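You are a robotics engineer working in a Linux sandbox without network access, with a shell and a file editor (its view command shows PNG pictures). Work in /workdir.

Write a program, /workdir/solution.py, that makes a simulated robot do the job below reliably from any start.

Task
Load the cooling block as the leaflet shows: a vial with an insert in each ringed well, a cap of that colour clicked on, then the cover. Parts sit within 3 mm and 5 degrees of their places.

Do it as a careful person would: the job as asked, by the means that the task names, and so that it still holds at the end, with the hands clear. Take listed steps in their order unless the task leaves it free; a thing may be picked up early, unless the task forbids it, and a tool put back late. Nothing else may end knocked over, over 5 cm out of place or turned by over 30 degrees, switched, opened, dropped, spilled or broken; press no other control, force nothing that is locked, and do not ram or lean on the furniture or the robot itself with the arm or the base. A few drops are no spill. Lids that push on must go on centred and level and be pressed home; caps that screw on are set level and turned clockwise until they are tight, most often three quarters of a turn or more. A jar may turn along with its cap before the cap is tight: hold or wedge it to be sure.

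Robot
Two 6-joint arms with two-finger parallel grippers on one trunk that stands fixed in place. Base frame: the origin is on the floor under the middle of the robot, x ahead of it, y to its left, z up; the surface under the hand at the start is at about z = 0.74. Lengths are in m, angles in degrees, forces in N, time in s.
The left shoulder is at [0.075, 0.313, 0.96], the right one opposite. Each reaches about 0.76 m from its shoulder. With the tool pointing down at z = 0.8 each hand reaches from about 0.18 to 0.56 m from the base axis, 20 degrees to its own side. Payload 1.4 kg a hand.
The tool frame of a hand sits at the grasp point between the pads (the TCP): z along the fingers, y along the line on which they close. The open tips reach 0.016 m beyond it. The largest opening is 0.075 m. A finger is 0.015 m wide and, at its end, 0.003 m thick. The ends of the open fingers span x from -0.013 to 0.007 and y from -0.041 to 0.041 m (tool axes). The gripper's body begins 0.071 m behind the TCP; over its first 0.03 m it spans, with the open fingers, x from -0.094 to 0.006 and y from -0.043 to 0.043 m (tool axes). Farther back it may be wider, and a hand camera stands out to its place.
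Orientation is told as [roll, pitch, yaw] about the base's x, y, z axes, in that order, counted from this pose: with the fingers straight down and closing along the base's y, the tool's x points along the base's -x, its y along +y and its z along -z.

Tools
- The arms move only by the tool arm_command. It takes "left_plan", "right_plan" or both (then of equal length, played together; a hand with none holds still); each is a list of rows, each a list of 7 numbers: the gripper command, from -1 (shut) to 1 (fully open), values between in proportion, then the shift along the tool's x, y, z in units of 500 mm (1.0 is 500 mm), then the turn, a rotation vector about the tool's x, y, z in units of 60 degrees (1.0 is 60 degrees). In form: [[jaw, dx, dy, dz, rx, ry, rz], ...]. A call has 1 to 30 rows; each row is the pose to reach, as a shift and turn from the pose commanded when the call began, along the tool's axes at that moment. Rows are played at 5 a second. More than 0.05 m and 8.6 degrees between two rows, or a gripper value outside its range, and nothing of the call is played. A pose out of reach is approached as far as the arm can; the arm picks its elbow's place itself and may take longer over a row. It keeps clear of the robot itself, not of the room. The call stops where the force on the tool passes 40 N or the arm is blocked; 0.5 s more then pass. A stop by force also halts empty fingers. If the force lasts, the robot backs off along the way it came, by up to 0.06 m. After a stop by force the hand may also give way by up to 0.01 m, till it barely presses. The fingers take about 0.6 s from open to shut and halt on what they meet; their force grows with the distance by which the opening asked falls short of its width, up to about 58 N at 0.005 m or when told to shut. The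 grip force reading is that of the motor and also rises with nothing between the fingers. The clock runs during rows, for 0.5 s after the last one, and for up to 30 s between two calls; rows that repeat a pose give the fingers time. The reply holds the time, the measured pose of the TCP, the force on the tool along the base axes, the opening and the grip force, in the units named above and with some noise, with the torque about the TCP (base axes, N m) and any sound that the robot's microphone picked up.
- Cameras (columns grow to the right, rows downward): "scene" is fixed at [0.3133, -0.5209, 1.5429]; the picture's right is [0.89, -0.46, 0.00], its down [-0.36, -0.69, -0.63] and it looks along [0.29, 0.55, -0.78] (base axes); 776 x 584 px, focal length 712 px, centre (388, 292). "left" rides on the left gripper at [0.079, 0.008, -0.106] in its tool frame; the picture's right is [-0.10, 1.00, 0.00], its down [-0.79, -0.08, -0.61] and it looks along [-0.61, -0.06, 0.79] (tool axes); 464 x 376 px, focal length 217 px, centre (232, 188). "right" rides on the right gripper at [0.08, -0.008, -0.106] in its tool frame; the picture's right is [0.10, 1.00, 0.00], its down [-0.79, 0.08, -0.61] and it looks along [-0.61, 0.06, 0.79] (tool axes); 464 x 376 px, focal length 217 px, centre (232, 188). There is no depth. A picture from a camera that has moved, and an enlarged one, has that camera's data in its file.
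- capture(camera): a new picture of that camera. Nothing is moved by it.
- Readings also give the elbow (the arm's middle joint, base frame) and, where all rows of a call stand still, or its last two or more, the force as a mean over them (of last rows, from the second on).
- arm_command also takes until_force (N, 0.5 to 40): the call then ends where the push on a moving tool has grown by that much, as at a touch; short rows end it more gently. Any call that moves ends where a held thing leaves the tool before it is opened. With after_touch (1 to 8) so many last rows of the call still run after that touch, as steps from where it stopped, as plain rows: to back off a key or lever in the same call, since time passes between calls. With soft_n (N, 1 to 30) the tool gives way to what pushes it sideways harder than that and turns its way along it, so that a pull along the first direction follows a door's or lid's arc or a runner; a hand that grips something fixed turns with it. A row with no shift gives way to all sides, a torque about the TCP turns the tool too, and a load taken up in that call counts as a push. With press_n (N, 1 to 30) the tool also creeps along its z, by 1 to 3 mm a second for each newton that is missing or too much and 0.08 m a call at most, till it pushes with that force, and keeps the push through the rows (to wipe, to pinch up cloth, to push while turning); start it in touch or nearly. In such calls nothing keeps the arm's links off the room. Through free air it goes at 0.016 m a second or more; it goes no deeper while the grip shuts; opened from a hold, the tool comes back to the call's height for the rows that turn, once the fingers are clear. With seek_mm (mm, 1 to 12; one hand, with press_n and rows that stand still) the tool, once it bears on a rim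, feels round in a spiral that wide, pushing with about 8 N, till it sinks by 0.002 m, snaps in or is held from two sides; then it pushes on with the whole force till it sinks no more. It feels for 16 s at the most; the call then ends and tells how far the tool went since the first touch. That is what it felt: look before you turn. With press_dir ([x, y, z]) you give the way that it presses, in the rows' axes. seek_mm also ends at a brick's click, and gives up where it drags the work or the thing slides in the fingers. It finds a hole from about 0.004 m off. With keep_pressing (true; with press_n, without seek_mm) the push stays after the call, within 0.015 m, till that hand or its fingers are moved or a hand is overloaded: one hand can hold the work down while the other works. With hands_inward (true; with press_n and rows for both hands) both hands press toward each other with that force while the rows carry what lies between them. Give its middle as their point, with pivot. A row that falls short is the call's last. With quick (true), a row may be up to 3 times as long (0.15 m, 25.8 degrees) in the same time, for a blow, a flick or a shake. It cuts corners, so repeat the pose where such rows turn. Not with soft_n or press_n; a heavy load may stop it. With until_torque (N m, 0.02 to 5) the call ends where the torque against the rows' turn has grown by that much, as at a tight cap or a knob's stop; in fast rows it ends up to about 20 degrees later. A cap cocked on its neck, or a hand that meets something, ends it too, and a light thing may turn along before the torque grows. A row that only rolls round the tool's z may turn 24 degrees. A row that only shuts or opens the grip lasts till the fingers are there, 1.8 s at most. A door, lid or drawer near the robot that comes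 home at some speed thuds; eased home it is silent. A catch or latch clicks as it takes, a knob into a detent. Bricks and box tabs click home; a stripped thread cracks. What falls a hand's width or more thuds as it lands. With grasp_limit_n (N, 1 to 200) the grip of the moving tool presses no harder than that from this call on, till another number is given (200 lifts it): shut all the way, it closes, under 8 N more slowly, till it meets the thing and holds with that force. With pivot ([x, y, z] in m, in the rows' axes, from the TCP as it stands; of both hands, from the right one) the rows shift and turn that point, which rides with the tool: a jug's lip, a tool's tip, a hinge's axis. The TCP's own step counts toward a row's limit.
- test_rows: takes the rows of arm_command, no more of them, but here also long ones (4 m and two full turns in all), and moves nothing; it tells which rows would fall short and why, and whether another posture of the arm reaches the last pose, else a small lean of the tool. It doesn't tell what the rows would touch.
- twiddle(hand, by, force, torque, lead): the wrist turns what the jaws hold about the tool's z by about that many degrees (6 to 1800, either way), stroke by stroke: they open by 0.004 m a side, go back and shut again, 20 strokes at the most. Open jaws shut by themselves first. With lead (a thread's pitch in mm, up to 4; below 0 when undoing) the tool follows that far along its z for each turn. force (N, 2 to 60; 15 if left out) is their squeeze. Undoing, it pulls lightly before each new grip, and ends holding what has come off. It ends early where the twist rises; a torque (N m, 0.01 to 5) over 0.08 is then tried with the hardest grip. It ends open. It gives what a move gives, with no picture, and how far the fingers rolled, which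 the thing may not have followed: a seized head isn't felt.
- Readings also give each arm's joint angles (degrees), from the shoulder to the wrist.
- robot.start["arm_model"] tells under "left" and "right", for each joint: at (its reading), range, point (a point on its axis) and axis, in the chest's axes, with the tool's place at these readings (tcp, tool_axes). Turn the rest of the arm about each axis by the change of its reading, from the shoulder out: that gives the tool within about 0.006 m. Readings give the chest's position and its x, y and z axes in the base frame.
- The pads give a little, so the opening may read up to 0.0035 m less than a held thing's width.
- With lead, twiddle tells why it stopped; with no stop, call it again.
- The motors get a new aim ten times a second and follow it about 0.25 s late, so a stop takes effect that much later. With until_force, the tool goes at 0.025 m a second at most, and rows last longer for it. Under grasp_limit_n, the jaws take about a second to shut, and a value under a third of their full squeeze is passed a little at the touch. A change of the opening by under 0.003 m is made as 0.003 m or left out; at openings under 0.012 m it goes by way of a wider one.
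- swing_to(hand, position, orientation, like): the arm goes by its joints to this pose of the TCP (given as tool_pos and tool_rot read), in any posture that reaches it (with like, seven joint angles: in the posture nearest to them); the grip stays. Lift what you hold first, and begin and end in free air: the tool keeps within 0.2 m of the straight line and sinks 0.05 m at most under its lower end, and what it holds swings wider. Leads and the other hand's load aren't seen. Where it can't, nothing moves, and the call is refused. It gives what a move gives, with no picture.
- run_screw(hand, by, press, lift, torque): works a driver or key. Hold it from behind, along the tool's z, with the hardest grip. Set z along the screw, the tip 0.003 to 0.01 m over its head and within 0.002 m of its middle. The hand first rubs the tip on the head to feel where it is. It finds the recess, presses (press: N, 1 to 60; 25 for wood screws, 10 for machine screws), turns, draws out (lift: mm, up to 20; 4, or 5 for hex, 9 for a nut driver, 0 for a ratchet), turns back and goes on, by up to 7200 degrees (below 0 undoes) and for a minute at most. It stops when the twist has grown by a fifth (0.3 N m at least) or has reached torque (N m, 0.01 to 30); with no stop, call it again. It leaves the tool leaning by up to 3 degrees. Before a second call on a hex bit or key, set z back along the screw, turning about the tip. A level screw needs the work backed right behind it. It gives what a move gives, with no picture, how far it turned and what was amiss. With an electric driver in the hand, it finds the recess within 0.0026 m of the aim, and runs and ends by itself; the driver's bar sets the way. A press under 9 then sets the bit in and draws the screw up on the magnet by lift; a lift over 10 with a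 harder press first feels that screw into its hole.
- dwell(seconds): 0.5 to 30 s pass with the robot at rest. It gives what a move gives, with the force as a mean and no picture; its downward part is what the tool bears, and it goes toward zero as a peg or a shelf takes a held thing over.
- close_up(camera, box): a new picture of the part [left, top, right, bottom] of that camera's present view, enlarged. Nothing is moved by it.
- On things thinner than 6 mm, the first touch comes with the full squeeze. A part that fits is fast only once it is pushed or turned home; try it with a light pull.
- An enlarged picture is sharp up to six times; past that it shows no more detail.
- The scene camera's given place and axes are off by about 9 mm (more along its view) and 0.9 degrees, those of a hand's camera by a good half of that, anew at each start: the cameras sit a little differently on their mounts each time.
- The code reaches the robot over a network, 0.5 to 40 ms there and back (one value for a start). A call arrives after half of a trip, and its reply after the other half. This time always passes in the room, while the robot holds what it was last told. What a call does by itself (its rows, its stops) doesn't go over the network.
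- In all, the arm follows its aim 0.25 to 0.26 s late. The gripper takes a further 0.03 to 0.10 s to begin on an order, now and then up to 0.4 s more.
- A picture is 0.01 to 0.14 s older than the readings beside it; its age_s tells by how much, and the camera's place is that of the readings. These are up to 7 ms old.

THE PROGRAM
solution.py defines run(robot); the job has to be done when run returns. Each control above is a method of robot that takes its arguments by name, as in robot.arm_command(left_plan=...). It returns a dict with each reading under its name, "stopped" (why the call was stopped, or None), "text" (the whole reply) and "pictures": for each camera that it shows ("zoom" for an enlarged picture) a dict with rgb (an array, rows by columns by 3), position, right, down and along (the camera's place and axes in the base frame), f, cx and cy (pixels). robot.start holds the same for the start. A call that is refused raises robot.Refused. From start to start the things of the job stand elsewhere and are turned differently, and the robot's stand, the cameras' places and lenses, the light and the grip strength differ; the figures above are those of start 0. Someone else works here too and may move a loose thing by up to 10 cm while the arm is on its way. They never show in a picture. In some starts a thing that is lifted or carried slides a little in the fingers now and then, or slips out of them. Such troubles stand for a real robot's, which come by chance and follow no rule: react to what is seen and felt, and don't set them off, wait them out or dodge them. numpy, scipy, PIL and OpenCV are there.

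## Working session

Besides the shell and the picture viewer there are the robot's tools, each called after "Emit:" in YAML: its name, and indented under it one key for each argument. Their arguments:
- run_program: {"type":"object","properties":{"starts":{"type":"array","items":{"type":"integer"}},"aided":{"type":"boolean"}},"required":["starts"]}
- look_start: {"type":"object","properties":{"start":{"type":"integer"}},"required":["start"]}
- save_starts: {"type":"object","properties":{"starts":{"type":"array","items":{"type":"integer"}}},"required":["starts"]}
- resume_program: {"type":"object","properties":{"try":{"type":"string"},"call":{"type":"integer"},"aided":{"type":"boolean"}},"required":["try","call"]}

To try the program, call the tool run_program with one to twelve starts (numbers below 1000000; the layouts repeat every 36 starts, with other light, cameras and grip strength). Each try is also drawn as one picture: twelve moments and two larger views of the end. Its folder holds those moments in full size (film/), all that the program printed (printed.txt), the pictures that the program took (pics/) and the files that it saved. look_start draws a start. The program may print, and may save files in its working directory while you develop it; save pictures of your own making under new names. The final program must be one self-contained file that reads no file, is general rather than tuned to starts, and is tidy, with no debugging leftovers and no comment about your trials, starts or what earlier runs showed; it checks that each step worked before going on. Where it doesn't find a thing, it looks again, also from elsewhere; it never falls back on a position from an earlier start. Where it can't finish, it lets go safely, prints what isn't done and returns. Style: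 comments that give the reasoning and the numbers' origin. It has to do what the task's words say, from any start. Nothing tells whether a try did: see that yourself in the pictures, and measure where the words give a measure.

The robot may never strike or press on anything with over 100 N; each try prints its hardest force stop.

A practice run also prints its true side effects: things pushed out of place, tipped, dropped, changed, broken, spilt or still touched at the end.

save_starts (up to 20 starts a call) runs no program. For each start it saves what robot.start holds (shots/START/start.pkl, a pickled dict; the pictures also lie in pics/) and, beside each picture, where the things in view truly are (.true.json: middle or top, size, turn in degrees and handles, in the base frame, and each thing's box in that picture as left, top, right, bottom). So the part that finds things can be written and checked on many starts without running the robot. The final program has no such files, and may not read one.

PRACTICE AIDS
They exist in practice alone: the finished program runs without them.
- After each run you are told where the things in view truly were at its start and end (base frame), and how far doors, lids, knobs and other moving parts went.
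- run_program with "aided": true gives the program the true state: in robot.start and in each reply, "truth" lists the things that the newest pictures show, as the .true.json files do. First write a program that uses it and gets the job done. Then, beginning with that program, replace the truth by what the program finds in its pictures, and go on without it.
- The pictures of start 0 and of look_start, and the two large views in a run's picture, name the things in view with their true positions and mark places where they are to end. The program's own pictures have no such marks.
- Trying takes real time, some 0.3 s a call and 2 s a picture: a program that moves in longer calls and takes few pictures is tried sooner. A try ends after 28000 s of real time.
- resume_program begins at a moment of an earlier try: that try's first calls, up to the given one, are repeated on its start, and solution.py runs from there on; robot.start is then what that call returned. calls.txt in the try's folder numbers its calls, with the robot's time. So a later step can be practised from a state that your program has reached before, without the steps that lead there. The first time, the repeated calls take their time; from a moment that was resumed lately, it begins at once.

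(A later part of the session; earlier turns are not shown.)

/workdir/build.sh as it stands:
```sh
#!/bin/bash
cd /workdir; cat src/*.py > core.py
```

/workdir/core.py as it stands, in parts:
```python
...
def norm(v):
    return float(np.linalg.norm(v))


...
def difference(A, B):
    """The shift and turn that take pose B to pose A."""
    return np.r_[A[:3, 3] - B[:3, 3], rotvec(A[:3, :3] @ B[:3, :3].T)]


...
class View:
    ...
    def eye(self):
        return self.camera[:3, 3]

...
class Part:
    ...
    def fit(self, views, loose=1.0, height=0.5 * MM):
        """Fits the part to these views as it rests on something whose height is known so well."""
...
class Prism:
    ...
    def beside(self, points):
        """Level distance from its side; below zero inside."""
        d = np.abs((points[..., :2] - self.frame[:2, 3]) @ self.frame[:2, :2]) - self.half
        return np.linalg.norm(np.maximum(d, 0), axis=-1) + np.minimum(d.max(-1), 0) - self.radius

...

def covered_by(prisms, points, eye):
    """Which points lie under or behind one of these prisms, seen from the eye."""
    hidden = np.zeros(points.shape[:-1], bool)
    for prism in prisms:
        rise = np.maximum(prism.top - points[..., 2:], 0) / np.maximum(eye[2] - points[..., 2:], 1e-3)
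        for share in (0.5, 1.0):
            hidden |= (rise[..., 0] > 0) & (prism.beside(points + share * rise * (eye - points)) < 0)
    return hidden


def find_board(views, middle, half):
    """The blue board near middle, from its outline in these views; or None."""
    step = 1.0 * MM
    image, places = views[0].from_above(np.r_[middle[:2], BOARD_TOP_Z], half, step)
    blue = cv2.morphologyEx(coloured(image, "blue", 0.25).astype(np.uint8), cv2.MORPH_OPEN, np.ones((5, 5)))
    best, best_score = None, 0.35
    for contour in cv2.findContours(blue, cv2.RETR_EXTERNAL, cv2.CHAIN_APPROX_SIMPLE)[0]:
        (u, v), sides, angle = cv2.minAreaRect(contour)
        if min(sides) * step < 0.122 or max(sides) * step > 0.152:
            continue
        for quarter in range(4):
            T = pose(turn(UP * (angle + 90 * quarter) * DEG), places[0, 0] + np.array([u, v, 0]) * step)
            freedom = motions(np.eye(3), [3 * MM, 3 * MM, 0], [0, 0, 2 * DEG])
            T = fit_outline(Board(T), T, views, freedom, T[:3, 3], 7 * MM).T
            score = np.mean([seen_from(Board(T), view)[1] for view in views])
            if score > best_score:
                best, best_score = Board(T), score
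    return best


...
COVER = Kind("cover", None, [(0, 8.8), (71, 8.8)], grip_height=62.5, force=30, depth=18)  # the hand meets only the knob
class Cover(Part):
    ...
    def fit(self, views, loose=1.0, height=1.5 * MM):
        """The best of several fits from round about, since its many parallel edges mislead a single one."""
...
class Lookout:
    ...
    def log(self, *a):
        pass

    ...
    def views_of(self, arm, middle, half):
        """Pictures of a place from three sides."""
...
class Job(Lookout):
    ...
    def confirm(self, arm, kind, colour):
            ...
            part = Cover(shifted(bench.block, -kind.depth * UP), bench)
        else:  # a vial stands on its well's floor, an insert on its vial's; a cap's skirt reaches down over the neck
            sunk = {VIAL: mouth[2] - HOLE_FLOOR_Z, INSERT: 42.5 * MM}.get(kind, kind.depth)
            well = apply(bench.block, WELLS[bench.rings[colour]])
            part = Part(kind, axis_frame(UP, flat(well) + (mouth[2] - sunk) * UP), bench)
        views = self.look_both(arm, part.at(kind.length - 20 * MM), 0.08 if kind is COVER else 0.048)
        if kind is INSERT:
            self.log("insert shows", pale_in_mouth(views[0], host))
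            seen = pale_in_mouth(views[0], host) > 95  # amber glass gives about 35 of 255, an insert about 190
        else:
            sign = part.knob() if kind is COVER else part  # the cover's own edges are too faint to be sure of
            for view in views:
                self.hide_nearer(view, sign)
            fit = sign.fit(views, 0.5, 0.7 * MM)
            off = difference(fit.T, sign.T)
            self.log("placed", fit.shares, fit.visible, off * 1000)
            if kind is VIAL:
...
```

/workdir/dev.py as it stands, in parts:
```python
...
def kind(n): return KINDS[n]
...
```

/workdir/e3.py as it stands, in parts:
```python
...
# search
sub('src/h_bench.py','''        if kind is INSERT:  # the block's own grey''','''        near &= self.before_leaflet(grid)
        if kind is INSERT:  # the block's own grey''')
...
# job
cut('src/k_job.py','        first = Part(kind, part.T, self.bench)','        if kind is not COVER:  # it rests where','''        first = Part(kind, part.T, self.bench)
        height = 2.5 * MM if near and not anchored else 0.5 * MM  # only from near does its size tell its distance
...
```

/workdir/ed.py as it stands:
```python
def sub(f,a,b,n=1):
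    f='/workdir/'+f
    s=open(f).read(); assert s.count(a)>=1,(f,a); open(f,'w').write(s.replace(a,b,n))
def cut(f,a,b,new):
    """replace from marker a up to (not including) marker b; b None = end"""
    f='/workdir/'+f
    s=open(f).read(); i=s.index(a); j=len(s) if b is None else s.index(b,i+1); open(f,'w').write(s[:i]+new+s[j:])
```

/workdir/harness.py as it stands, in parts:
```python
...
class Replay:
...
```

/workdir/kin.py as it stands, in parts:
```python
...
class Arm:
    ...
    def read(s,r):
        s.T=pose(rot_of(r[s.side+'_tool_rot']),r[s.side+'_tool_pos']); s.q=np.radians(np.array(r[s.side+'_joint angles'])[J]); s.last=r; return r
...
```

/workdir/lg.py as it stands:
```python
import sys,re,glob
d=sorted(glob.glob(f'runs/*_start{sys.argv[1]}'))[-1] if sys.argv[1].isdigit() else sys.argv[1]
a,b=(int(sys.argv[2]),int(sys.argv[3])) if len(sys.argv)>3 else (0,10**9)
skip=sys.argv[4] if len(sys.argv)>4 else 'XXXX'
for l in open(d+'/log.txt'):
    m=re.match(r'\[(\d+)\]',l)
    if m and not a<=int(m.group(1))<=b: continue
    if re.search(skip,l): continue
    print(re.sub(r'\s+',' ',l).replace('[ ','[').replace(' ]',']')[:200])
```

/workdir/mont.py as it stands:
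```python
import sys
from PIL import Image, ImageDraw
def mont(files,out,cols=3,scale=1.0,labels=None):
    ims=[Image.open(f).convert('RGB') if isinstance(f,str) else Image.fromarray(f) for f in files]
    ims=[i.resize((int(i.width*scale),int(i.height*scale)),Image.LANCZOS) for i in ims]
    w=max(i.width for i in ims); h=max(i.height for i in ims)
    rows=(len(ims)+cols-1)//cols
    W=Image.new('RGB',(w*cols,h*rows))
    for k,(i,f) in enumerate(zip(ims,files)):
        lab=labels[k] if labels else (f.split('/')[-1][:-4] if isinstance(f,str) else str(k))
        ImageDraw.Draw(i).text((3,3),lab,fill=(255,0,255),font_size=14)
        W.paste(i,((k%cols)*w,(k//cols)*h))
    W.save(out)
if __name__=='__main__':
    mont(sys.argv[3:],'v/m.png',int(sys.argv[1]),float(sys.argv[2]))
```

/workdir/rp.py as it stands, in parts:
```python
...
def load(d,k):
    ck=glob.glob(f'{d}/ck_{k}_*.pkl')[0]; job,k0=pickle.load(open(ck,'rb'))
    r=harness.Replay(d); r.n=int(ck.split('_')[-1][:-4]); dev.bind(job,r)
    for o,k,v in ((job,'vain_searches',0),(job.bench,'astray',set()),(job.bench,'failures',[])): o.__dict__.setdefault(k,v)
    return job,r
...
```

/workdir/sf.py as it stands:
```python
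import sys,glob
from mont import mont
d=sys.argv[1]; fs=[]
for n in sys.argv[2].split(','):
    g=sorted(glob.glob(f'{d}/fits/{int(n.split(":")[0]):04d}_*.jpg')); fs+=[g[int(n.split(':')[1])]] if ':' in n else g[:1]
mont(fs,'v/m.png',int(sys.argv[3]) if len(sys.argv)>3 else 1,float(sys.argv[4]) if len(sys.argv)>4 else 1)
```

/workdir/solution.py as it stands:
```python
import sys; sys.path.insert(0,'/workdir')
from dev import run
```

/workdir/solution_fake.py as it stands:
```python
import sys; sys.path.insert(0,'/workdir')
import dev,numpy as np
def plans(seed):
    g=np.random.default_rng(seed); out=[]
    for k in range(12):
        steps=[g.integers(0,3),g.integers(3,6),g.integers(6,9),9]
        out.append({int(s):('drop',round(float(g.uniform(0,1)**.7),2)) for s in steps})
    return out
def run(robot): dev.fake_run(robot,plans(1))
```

View /workdir/v/m.png

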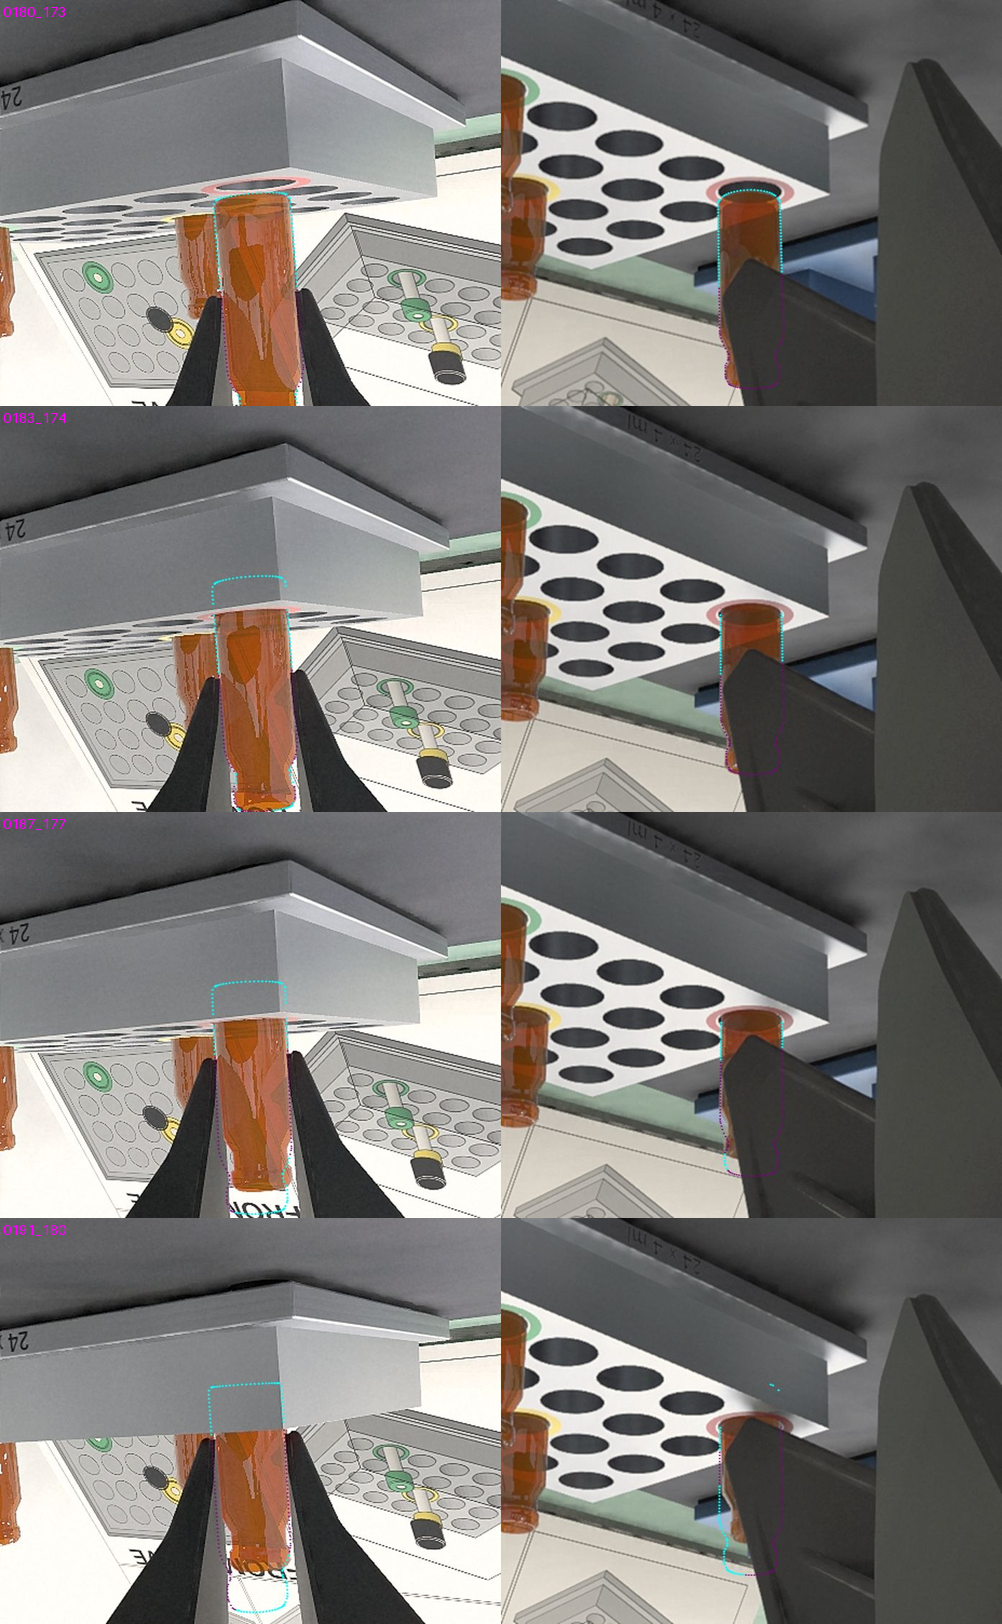

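```bash
cd /workdir && python - <<'E'
from ed import *
cut('src/h_bench.py','def covered_by(','def find_board(','''def covered_by(prisms, points, eye):
    """Which points lie under or behind one of these prisms, seen from the eye."""
    hidden = np.zeros(points.shape[:-1], bool)
    for prism in prisms:
        # the share of the way to the eye after which a ray has risen to the prism's top
        rise = np.clip((prism.top - points[..., 2:]) / np.maximum(eye[2] - points[..., 2:], 1e-4), 0, 1)
        for share in (np.minimum(rise / 2, 0.05), rise / 2, rise):  # a flat ray soon leaves through the side
            hidden |= (rise[..., 0] > 0) & (prism.beside(points + share * (eye - points)) < 0)
    return hidden


''')
E
./build.sh; cat > t53.py <<'E'
import pickle,sys,glob,numpy as np,core,dev,harness
from core import *
np.set_printoptions(precision=2,suppress=True,linewidth=200)
for d in sys.argv[1:]:
    r=harness.Replay(d); n=0
    for it in pickle.load(open(d+'/fits.pkl','rb')):
        if it['part'].kind is COVER: continue
        vs=dev.views_of(r,it); fit=getattr(it['part'],it['name'])(vs,*it['a'],**it['k']); ch=difference(fit.T,it['fit'].T)[:3]*1000; n+=1
        if norm(ch)>0.3 or abs(fit.share-it['fit'].share)>0.05: print(d[9:],it['n'],it['who'],it['part'].kind.name,it['fit'].shares,'->',fit.shares,ch,'from prior',difference(fit.T,it['part'].T)[:3]*1000)
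    print(d,n)
E
(python t53.py runs/034_start253 runs/034_start262 runs/034_start287 > v/o0.txt & python t53.py runs/034_start256 runs/034_start271 runs/034_start284 > v/o1.txt; wait); cat v/o0.txt v/o1.txt; grep -h "way in" runs/034_*/log.txt | awk '$NF>42' 
```

```text
start253 183 measure vial [0.68 0.64] -> [0.72 0.86] [ 0.07 -0.07 -5.18] from prior [ 0.26 -0.01 -0.3 ]
start253 187 measure vial [0.58 0.41] -> [0.66 0.58] [  1.16   0.16 -10.14] from prior [ 0.77  0.36 -5.02]
start253 191 measure vial [0.44 0.28] -> [0.5  0.19] [  4.92   2.35 -16.82] from prior [ 2.92 -0.29 -9.78]
runs/034_start253 56
start262 138 confirm vial [0.8  0.66] -> [0.91 0.68] [0. 0. 0.] from prior [-0.39  0.46  0.12]
start262 221 measure vial [0.73 0.7 ] -> [0.78 0.65] [-0.25 -0.13 -3.62] from prior [-0.41  0.33  0.29]
start262 229 measure vial [0.51 0.73] -> [0.77 0.73] [0. 0. 0.] from prior [ 0.25 -0.27 -0.22]
start262 234 confirm vial [0.55 0.64] -> [0.87 0.66] [0. 0. 0.] from prior [ 0.32  0.25 -0.1 ]
runs/034_start262 60
runs/034_start287 55
start256 197 measure vial [0.48 0.68] -> [0.7  0.68] [0. 0. 0.] from prior [-0.01  0.17 -0.15]
start256 202 confirm vial [0.59 0.66] -> [0.87 0.67] [-0.  0. -0.] from prior [-0.39 -0.31  0.01]
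runs/034_start256 46
start271 123 confirm vial [0.77 0.65] -> [0.87 0.66] [0. 0. 0.] from prior [-0.5   0.26  0.21]
start271 201 measure vial [0.4  0.81] -> [0.69 0.81] [0. 0. 0.] from prior [-0.15 -0.12 -0.55]
start271 206 confirm vial [0.56 0.67] -> [0.87 0.69] [0. 0. 0.] from prior [0.34 0.38 0.03]
runs/034_start271 59
start284 186 measure vial [0.54 0.69] -> [0.68 0.69] [0. 0. 0.] from prior [-0.51  0.39 -0.2 ]
start284 191 confirm vial [0.56 0.71] -> [0.81 0.73] [0. 0. 0.] from prior [-0.11  0.36 -0.02]
runs/034_start284 43
[173] way in: az -27.3 lean 55.0
[187] way in: az -33.3 lean 55.0
[192] way in: az -30.5 lean 54.4
[183] way in: az -29.1 lean 55.0
[176] way in: az -27.0 lean 55.0
```

```bash
cd /workdir && cat > stats.py <<'E'
import sys,glob,re,collections,numpy as np
S=collections.defaultdict(list)
for d in sum((sorted(glob.glob(f'runs/{p}_start*')) for p in sys.argv[1:]),[]):
    kind='';pecks=0
    for l in open(d+'/log.txt'):
        m=re.match(r'\[(\d+)\] (.*)',l)
        if not m: continue
        n,t=m.groups(); w=(d[5:8]+'/'+d[14:],int(n)); f=[float(x) for x in re.findall(r'-?\d+\.?\d*(?:e-?\d+)?',t)]
        if t.startswith('####'): kind='vial' if 'vial' in t else 'insert' if 'insert' in t else 'cap' if 'cap' in t else 'cover'
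        elif t.startswith('look'): S['look '+kind].append((f[0],w))
        elif t.startswith(('held','vial','placed')): S[t.split()[0]+' '+kind].append((round((f[0]*f[2]+f[1]*f[3])/max(f[2]+f[3],1),2),w))
        elif t.startswith('insert shows'): S['insert shows'].append((f[0],w))
        elif t.startswith('empty shows'): S['-empty shows'].append((-f[0],w))
        elif t.startswith('inspect'): S['inspect'].append((f[0],w))
        elif t.startswith('fingers'): S['fingers'].append((f[0],w))
        elif t.startswith('reversed'): S['-reversed '+kind].append((-f[0],w))
        elif t.startswith('error'): pecks+=1
        elif t=='in' or t.startswith('in after'): S['-measures '+kind].append((-pecks,w)); pecks=0
        elif t.startswith('no reg'): S['noreg '+kind+' '+t.split()[-1]].append((0,w))
        elif t.startswith('push') and 'True' in t: S['-push'].append((-f[0],w))
        elif t.startswith('== pick'): S['gap '+kind].append((f[-2],w))
for k,v in sorted(S.items()):
    v.sort(); print(f'{k:18s} n={len(v):4d} med {v[len(v)//2][0]:6.2f}  ',' '.join(f'{a:g}@{w[0]}:{w[1]}' for a,w in v[:4]))
E
python stats.py 032 034
```

```text
-empty shows       n=  72 med -47.00   -90.5@034/271:206 -77.5@034/256:202 -77@034/262:234 -77@034/284:191
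-measures cap      n=  72 med  -3.00   -11@032/240:291 -9@032/231:342 -9@034/253:423 -8@034/287:309
-measures cover    n=  24 med  -4.00   -9@034/271:464 -7@032/223:405 -6@032/231:386 -6@032/239:364
-measures insert   n=  72 med  -3.00   -8@034/271:268 -7@032/238:218 -7@034/279:232 -6@032/230:242
-measures vial     n=  72 med  -4.00   -16@032/236:201 -11@034/262:229 -10@032/230:146 -8@034/253:239
-push              n=  65 med -16.00   -19@032/230:385 -19@032/233:254 -19@032/233:285 -19@032/238:359
-reversed cap      n= 147 med  29.00   -11@034/285:307 5@032/240:261 9@034/262:380 13@032/223:270
-reversed insert   n= 144 med  28.00   16@032/223:172 18@032/223:199 18@032/234:190 18@034/253:248
-reversed vial     n= 155 med  63.00   -98@034/262:173 -92@034/284:157 -62@034/271:136 -45@034/256:143
fingers            n=  48 med   0.96   0.878@032/241:34 0.883@034/287:33 0.887@032/230:32 0.904@034/253:32
gap cap            n=  75 med   4.60   2.2@034/285:292 3@034/271:339 3.7@032/232:303 3.8@032/223:284
gap cover          n=  24 med  96.20   52.6@034/256:381 70.7@034/280:348 76.2@032/240:367 79.9@032/237:326
gap insert         n=  72 med  25.70   18.7@034/286:157 19.9@034/256:202 20.3@032/234:160 20.5@034/287:157
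gap vial           n=  82 med  15.20   3@034/271:136 3.6@034/271:133 4.7@034/256:140 5.2@034/256:143
held cap           n= 299 med   0.87   0.56@034/285:313 0.63@034/285:310 0.64@032/240:276 0.68@034/285:307
held cover         n=  99 med   0.74   0.63@032/231:378 0.65@032/231:372 0.65@032/231:375 0.65@032/233:351
held insert        n= 249 med   0.93   0.81@032/236:282 0.82@034/279:185 0.83@032/238:174 0.84@034/279:191
held vial          n= 323 med   0.87   0.36@034/253:191 0.48@034/253:187 0.56@034/256:197 0.58@034/262:229
insert shows       n=  72 med 230.50   190.5@034/280:191 192@032/234:186 195.5@032/234:212 198.5@034/278:199
inspect            n=  36 med   0.96   0.729@034/271:472 0.729@034/287:433 0.792@034/285:390 0.792@034/286:393
look cap           n= 150 med   0.97   0@032/238:287 0@034/285:276 0.883@032/231:304 0.885@032/241:287
look cover         n=  48 med   0.85   0.75@034/286:359 0.774@032/230:393 0.784@034/286:361 0.788@032/237:331
look insert        n= 144 med   0.96   0.766@032/234:166 0.778@032/236:238 0.778@034/286:189 0.781@034/262:268
look vial          n= 160 med   0.94   0.683@034/284:157 0.687@034/262:173 0.698@034/271:136 0.722@034/262:142
noreg vial left    n=   5 med   0.00   0@034/253:182 0@034/253:186 0@034/253:190 0@034/262:228
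placed cap         n=  74 med   0.95   0@032/238:294 0@034/285:283 0.93@032/236:328 0.93@034/278:310
placed cover       n=  24 med   0.91   0.72@034/262:457 0.74@032/241:361 0.77@032/230:421 0.8@034/278:374
placed vial        n=  72 med   0.76   0.59@034/262:234 0.61@034/271:206 0.62@034/256:202 0.63@034/284:191
vial cap           n= 227 med   0.83   0.61@034/253:402 0.63@032/231:338 0.64@032/234:296 0.64@032/234:299
vial insert        n= 176 med   0.86   0.69@034/279:257 0.7@032/234:232 0.72@034/286:228 0.73@032/233:221
```

```bash
cd /workdir && python lg.py runs/034_start285 303 325 | head -24; python sf.py runs/034_start285 307,313 1 0.72
```

```text
[303] way in: az -33.0 lean 32.2 
[307] held [0.69 0.64] [65 25] [0.26 0.17 -1.33 10.3 8.42 -6.54] 
[307] reversed 11 
[307] vial [0.91 0.87] [103 116] [0.55 -0.04 0. -3.43 8.58 0.] 
[307] error [-2.58 1.02 38.06] turn [-0.09 1.24 -0.] 
[310] held [0.67 0.52] [64 23] [0.05 -0.07 -0.04 2.57 -4.86 -1.67] 
[310] vial [0.75 0.7] [89 115] [0.41 -0.07 0. -8.01 -5.55 0.] 
[310] error [0.27 0.67 2.69] turn [-0.53 0.05 -0.] 
[313] held [0.57 0.52] [65 23] [-0.12 -0.06 0.19 4.07 -7.35 -2.59] 
[313] error [0.95 0.77 -5.61] turn [-0.61 -0.29 -0.] 
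[313] in 
[314] push 6 False 
[315] push 12 False 
[316] push 16 False 
[317] push 19 True 
[318] down [-0.19 -0.67 -7.64] 
[322] placed [0.95 0.92] [104 104] [0.33 0.06 0.18 3.53 3.64 0.] 
[322] #### step 8 the red cap 325 
[322] == pick red cap az -20.8 lean 24.0 0.0256 [1. 0. 13.] gap 4.4 cost 0.394 
```

View /workdir/v/m.png

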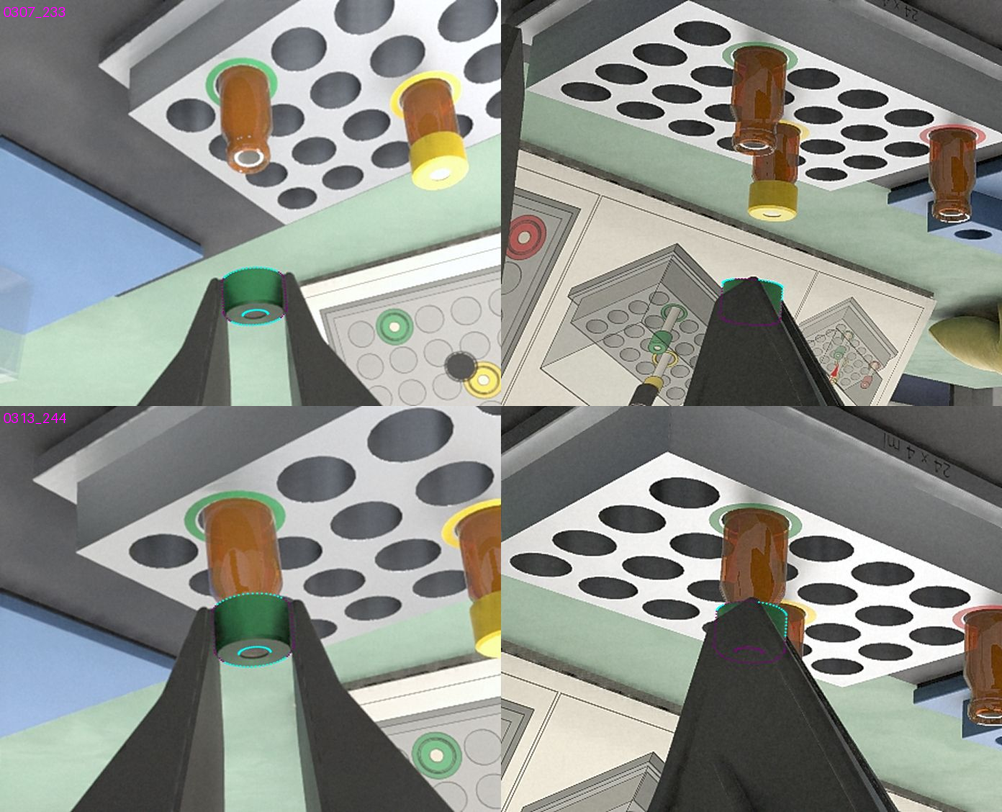

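```bash
cd /workdir && python - <<'E'
from ed import *
sub('src/k_job.py','> 95  # amber glass gives about 35 of 255, an insert about 190','> 125  # of 255; amber glass gives under 90, an insert about 220')
import glob,re,numpy as np
for d in sum((sorted(glob.glob(f'runs/{p}_start*')) for p in ('026','027','028','032','034')),[]):
    try: L=open(d+'/log.txt').read().split('\n')
    except: continue
    for l in L:
        if '####' in l: step=l.split('step')[1][:30]
        if '] held' in l:
            f=[float(x) for x in re.findall(r'-?\d+\.?\d*(?:e-?\d+)?',l)]
            if np.linalg.norm(f[5:8])>2.6 or np.linalg.norm(f[8:11])>80: print(d[5:],step,re.sub(' +',' ',l))
E
./build.sh; awk 'length>120 && !/self\.log/' core.py
```

```text
026_start163  2 the vial in the red well 15 [171] held [0.89 0.8 ] [73 88] [ 2.68 0.58 -0.17 -7.69 -5.77 10.91]
026_start163  4 the insert in the green wel [226] held [0.95 0.92] [97 95] [-0.36 -0.28 2.71 10.95 21.65 -7.63]
026_start174  6 the yellow cap 267 [255] held [0.93 1. ] [84 44] [ 2.78 -0.55 -1.93 30.54 -18.14 -16.51]
026_start179  9 the cover 372 [382] held [0.65 0.77] [512 521] [ 2.38 0.03 -1.24 -9.34 40.63 -15.65]
026_start180  2 the vial in the red well 19 [172] held [0.83 0.92] [83 85] [ 2.66 -0.32 -3.52 -4.39 46.32 2.19]
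026_start181  0 the vial in the yellow well [80] held [0.87 0.94] [85 90] [ 1.42 0.28 -2.64 -6.42 8.09 3.45]
026_start181  8 the red cap 341 [341] held [0.92 0.79] [71 38] [-0.98 -0.01 -2.42 -3.3 4.03 1.8 ]
026_start184  2 the vial in the red well 15 [200] held [0.88 0.92] [67 78] [-0.22 0.21 -2.85 -1.57 7.2 2.25]
026_start190  1 the vial in the green well  [107] held [0.96 0.96] [71 82] [ 1.57 0.18 -4.32 -2.16 -2.02 1.37]
026_start190  2 the vial in the red well 16 [169] held [0.82 0.86] [67 81] [-0.74 0.44 -2.5 -2.16 16.33 3.14]
026_start190  8 the red cap 373 [332] held [0.97 0.96] [67 27] [ 3.39 0.25 -5.18 -2.23 21.18 0.98]
026_start192  7 the green cap 289 [287] held [0.99 0.77] [67 31] [ -1.97 0.13 -2.35 -26.39 -0.65 12.07]
026_start193  2 the vial in the red well 15 [144] held [0.88 0.94] [68 83] [ 1.44 0.05 -2.72 -6.44 -2.45 3.57]
026_start193  7 the green cap 283 [273] held [0.64 0.86] [70 29] [ 0.18 0.26 -4.73 -27.42 27.45 17.61]
026_start209  9 the cover 322 [319] held [0.72 0.41] [547 509] [ -2.09 -0.68 2.96 -27.26 -31.42 -39.59]
026_start209  9 the cover 322 [325] held [0.71 0.41] [549 523] [ -8.19 2.86 6.07 -67.69 -157. -14.15]
026_start209  9 the cover 322 [328] held [0.55 0.43] [543 521] [ 12.7 13.8 -7.48 -60.32 72.89 18.01]
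026_start209  9 the cover 322 [331] held [0.51 0.46] [549 576] [ 4.54 0.94 6.08 -16.38 47.77 -10.88]
026_start209  9 the cover 322 [337] held [0.5 0.45] [538 563] [ 1.58 -0.85 4.13 17.31 -4.77 -24.71]
026_start209  9 the cover 322 [340] held [0.48 0.47] [540 568] [ 7.34 9.97 4.36 53.04 -21.08 -10.3 ]
026_start209  9 the cover 322 [343] held [0.53 0.44] [455 494] [ 14.11 -1.9 0.25 124.55 19.7 -1.63]
032_start231  6 the yellow cap 217 [254] held [0.88 0.48] [64 21] [ -3.05 -0.15 -0.78 17.3 -17.92 -9.2 ]
032_start231  7 the green cap 248 [286] held [0.99 0.97] [70 29] [ 1.7 0.18 -2.43 2.16 10.26 -1. ]
032_start231  9 the cover 332 [369] held [0.75 0.77] [564 577] [ 1.47 -0.05 5.04 -17.41 -5.77 -35.98]
032_start231  9 the cover 332 [378] held [0.61 0.66] [563 550] [ 2.5 0.23 -1.36 -2.42 18.39 -6.02]
032_start233  1 the vial in the green well  [108] held [0.63 0.88] [89 88] [ 1.57 0.38 -3.87 -11.45 2.62 6.21]
032_start233  2 the vial in the red well 11 [138] held [0.76 0.93] [92 90] [ 2.21 0.22 -3.21 -28.63 -24.42 13.94]
032_start234  7 the green cap 246 [293] held [0.94 0.94] [83 49] [ -0.3 -0.7 -1.93 87.18 30.4 -57.48]
032_start239  2 the vial in the red well 11 [143] held [0.84 0.93] [85 86] [ 1.51 -0.16 -2.18 9.04 -6.35 -4.93]
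032_start239  3 the insert in the yellow we [179] held [0.93 0.99] [109 99] [ 0.56 -0.23 2.97 6.97 -9.05 -3.63]
032_start239  6 the yellow cap 210 [257] held [0.95 0.98] [79 41] [ 2.4 0.16 -1.22 -6.51 16.22 3.1 ]
032_start240  1 the vial in the green well  [108] held [0.71 0.99] [68 76] [ 0.82 0.43 -2.85 -10.67 -9.32 5.83]
032_start241  8 the red cap 264 [300] held [0.94 0.5 ] [62 18] [ -0.83 -0.12 -2.55 -12.49 -1.78 5.62]
034_start253  2 the vial in the red well 12 [183] held [0.68 0.64] [63 74] [ -4.07 0.13 -2.71 -11.56 -10.55 16.05]
034_start253  2 the vial in the red well 12 [187] held [0.58 0.41] [59 93] [-3.88 -0.12 -3.37 5.13 69.12 -7.06]
034_start253  2 the vial in the red well 12 [191] held [0.44 0.28] [75 79] [ -5.64 -3.35 -4.18 8.29 -16.36 -12.33]
034_start253  8 the red cap 383 [396] held [0.94 0.71] [67 31] [-1.82 0.02 -3.27 -4.57 16.86 1.77]
034_start262  0 the vial in the yellow well [88] held [0.98 1. ] [81 89] [ 1.61 -0.1 -3.73 1.46 -12.12 -0.94]
034_start262  2 the vial in the red well 14 [221] held [0.73 0.7 ] [67 89] [ -2.98 0.32 -2.56 -18.12 -0.09 25.67]
034_start262  2 the vial in the red well 14 [225] held [0.85 0.7 ] [87 93] [ 4.02 -0.04 0.99 9.58 51.82 -14.68]
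034_start262  8 the red cap 416 [408] held [0.97 0.63] [63 19] [ -0.25 -0.01 -1.76 23.85 -124.92 -9.28]
034_start279  2 the vial in the red well 13 [146] held [0.87 0.95] [83 91] [ 1.01 -0.46 -2.8 7.92 0.69 -4.24]
034_start280  8 the red cap 296 [327] held [0.94 0.77] [68 22] [ 1.41 0.07 -3.07 12.05 10.66 -4.56]
034_start283  2 the vial in the red well 14 [146] held [0.79 0.89] [82 88] [ 1.47 0.65 -2.09 -29.28 4.65 15.81]
034_start284  2 the vial in the red well 12 [180] held [0.87 0.79] [69 85] [ 1.48 0.17 -2.74 -2.25 13.03 3.24]
034_start285  3 the insert in the yellow we [168] held [0.88 0.96] [97 94] [-1.68 0.14 2.21 -2.5 8.99 1.3 ]
034_start285  6 the yellow cap 249 [248] held [0.87 0.84] [67 31] [ -1.71 0.23 0.52 -30.33 -78.59 14.91]
034_start286  1 the vial in the green well  [110] held [0.83 0.97] [78 90] [ -0.3 0.82 -2.5 -21.67 1.98 11.78]
034_start286  4 the insert in the green wel [198] held [0.96 0.93] [97 97] [-2.13 -0.44 2.16 12.93 -5.08 -6.81]
034_start286  7 the green cap 266 [294] held [0.91 0.42] [64 19] [ -1.64 0.04 -2.73 22.09 17.16 -10.29]
034_start286  8 the red cap 298 [334] held [0.97 0.52] [62 25] [ -1.96 0.15 -2.4 -12.31 4.35 4.67]
```

```bash
cd /workdir && sed -i 's/plans(1)/plans(2)/' solution_fake.py && cp solution_fake.py solution.py && rm -f v/fake_* && du -sh runs && df -h . | tail -1
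```

```text
5.4G	runs
/dev/vda        252G  7.5G   74G  10% /
```

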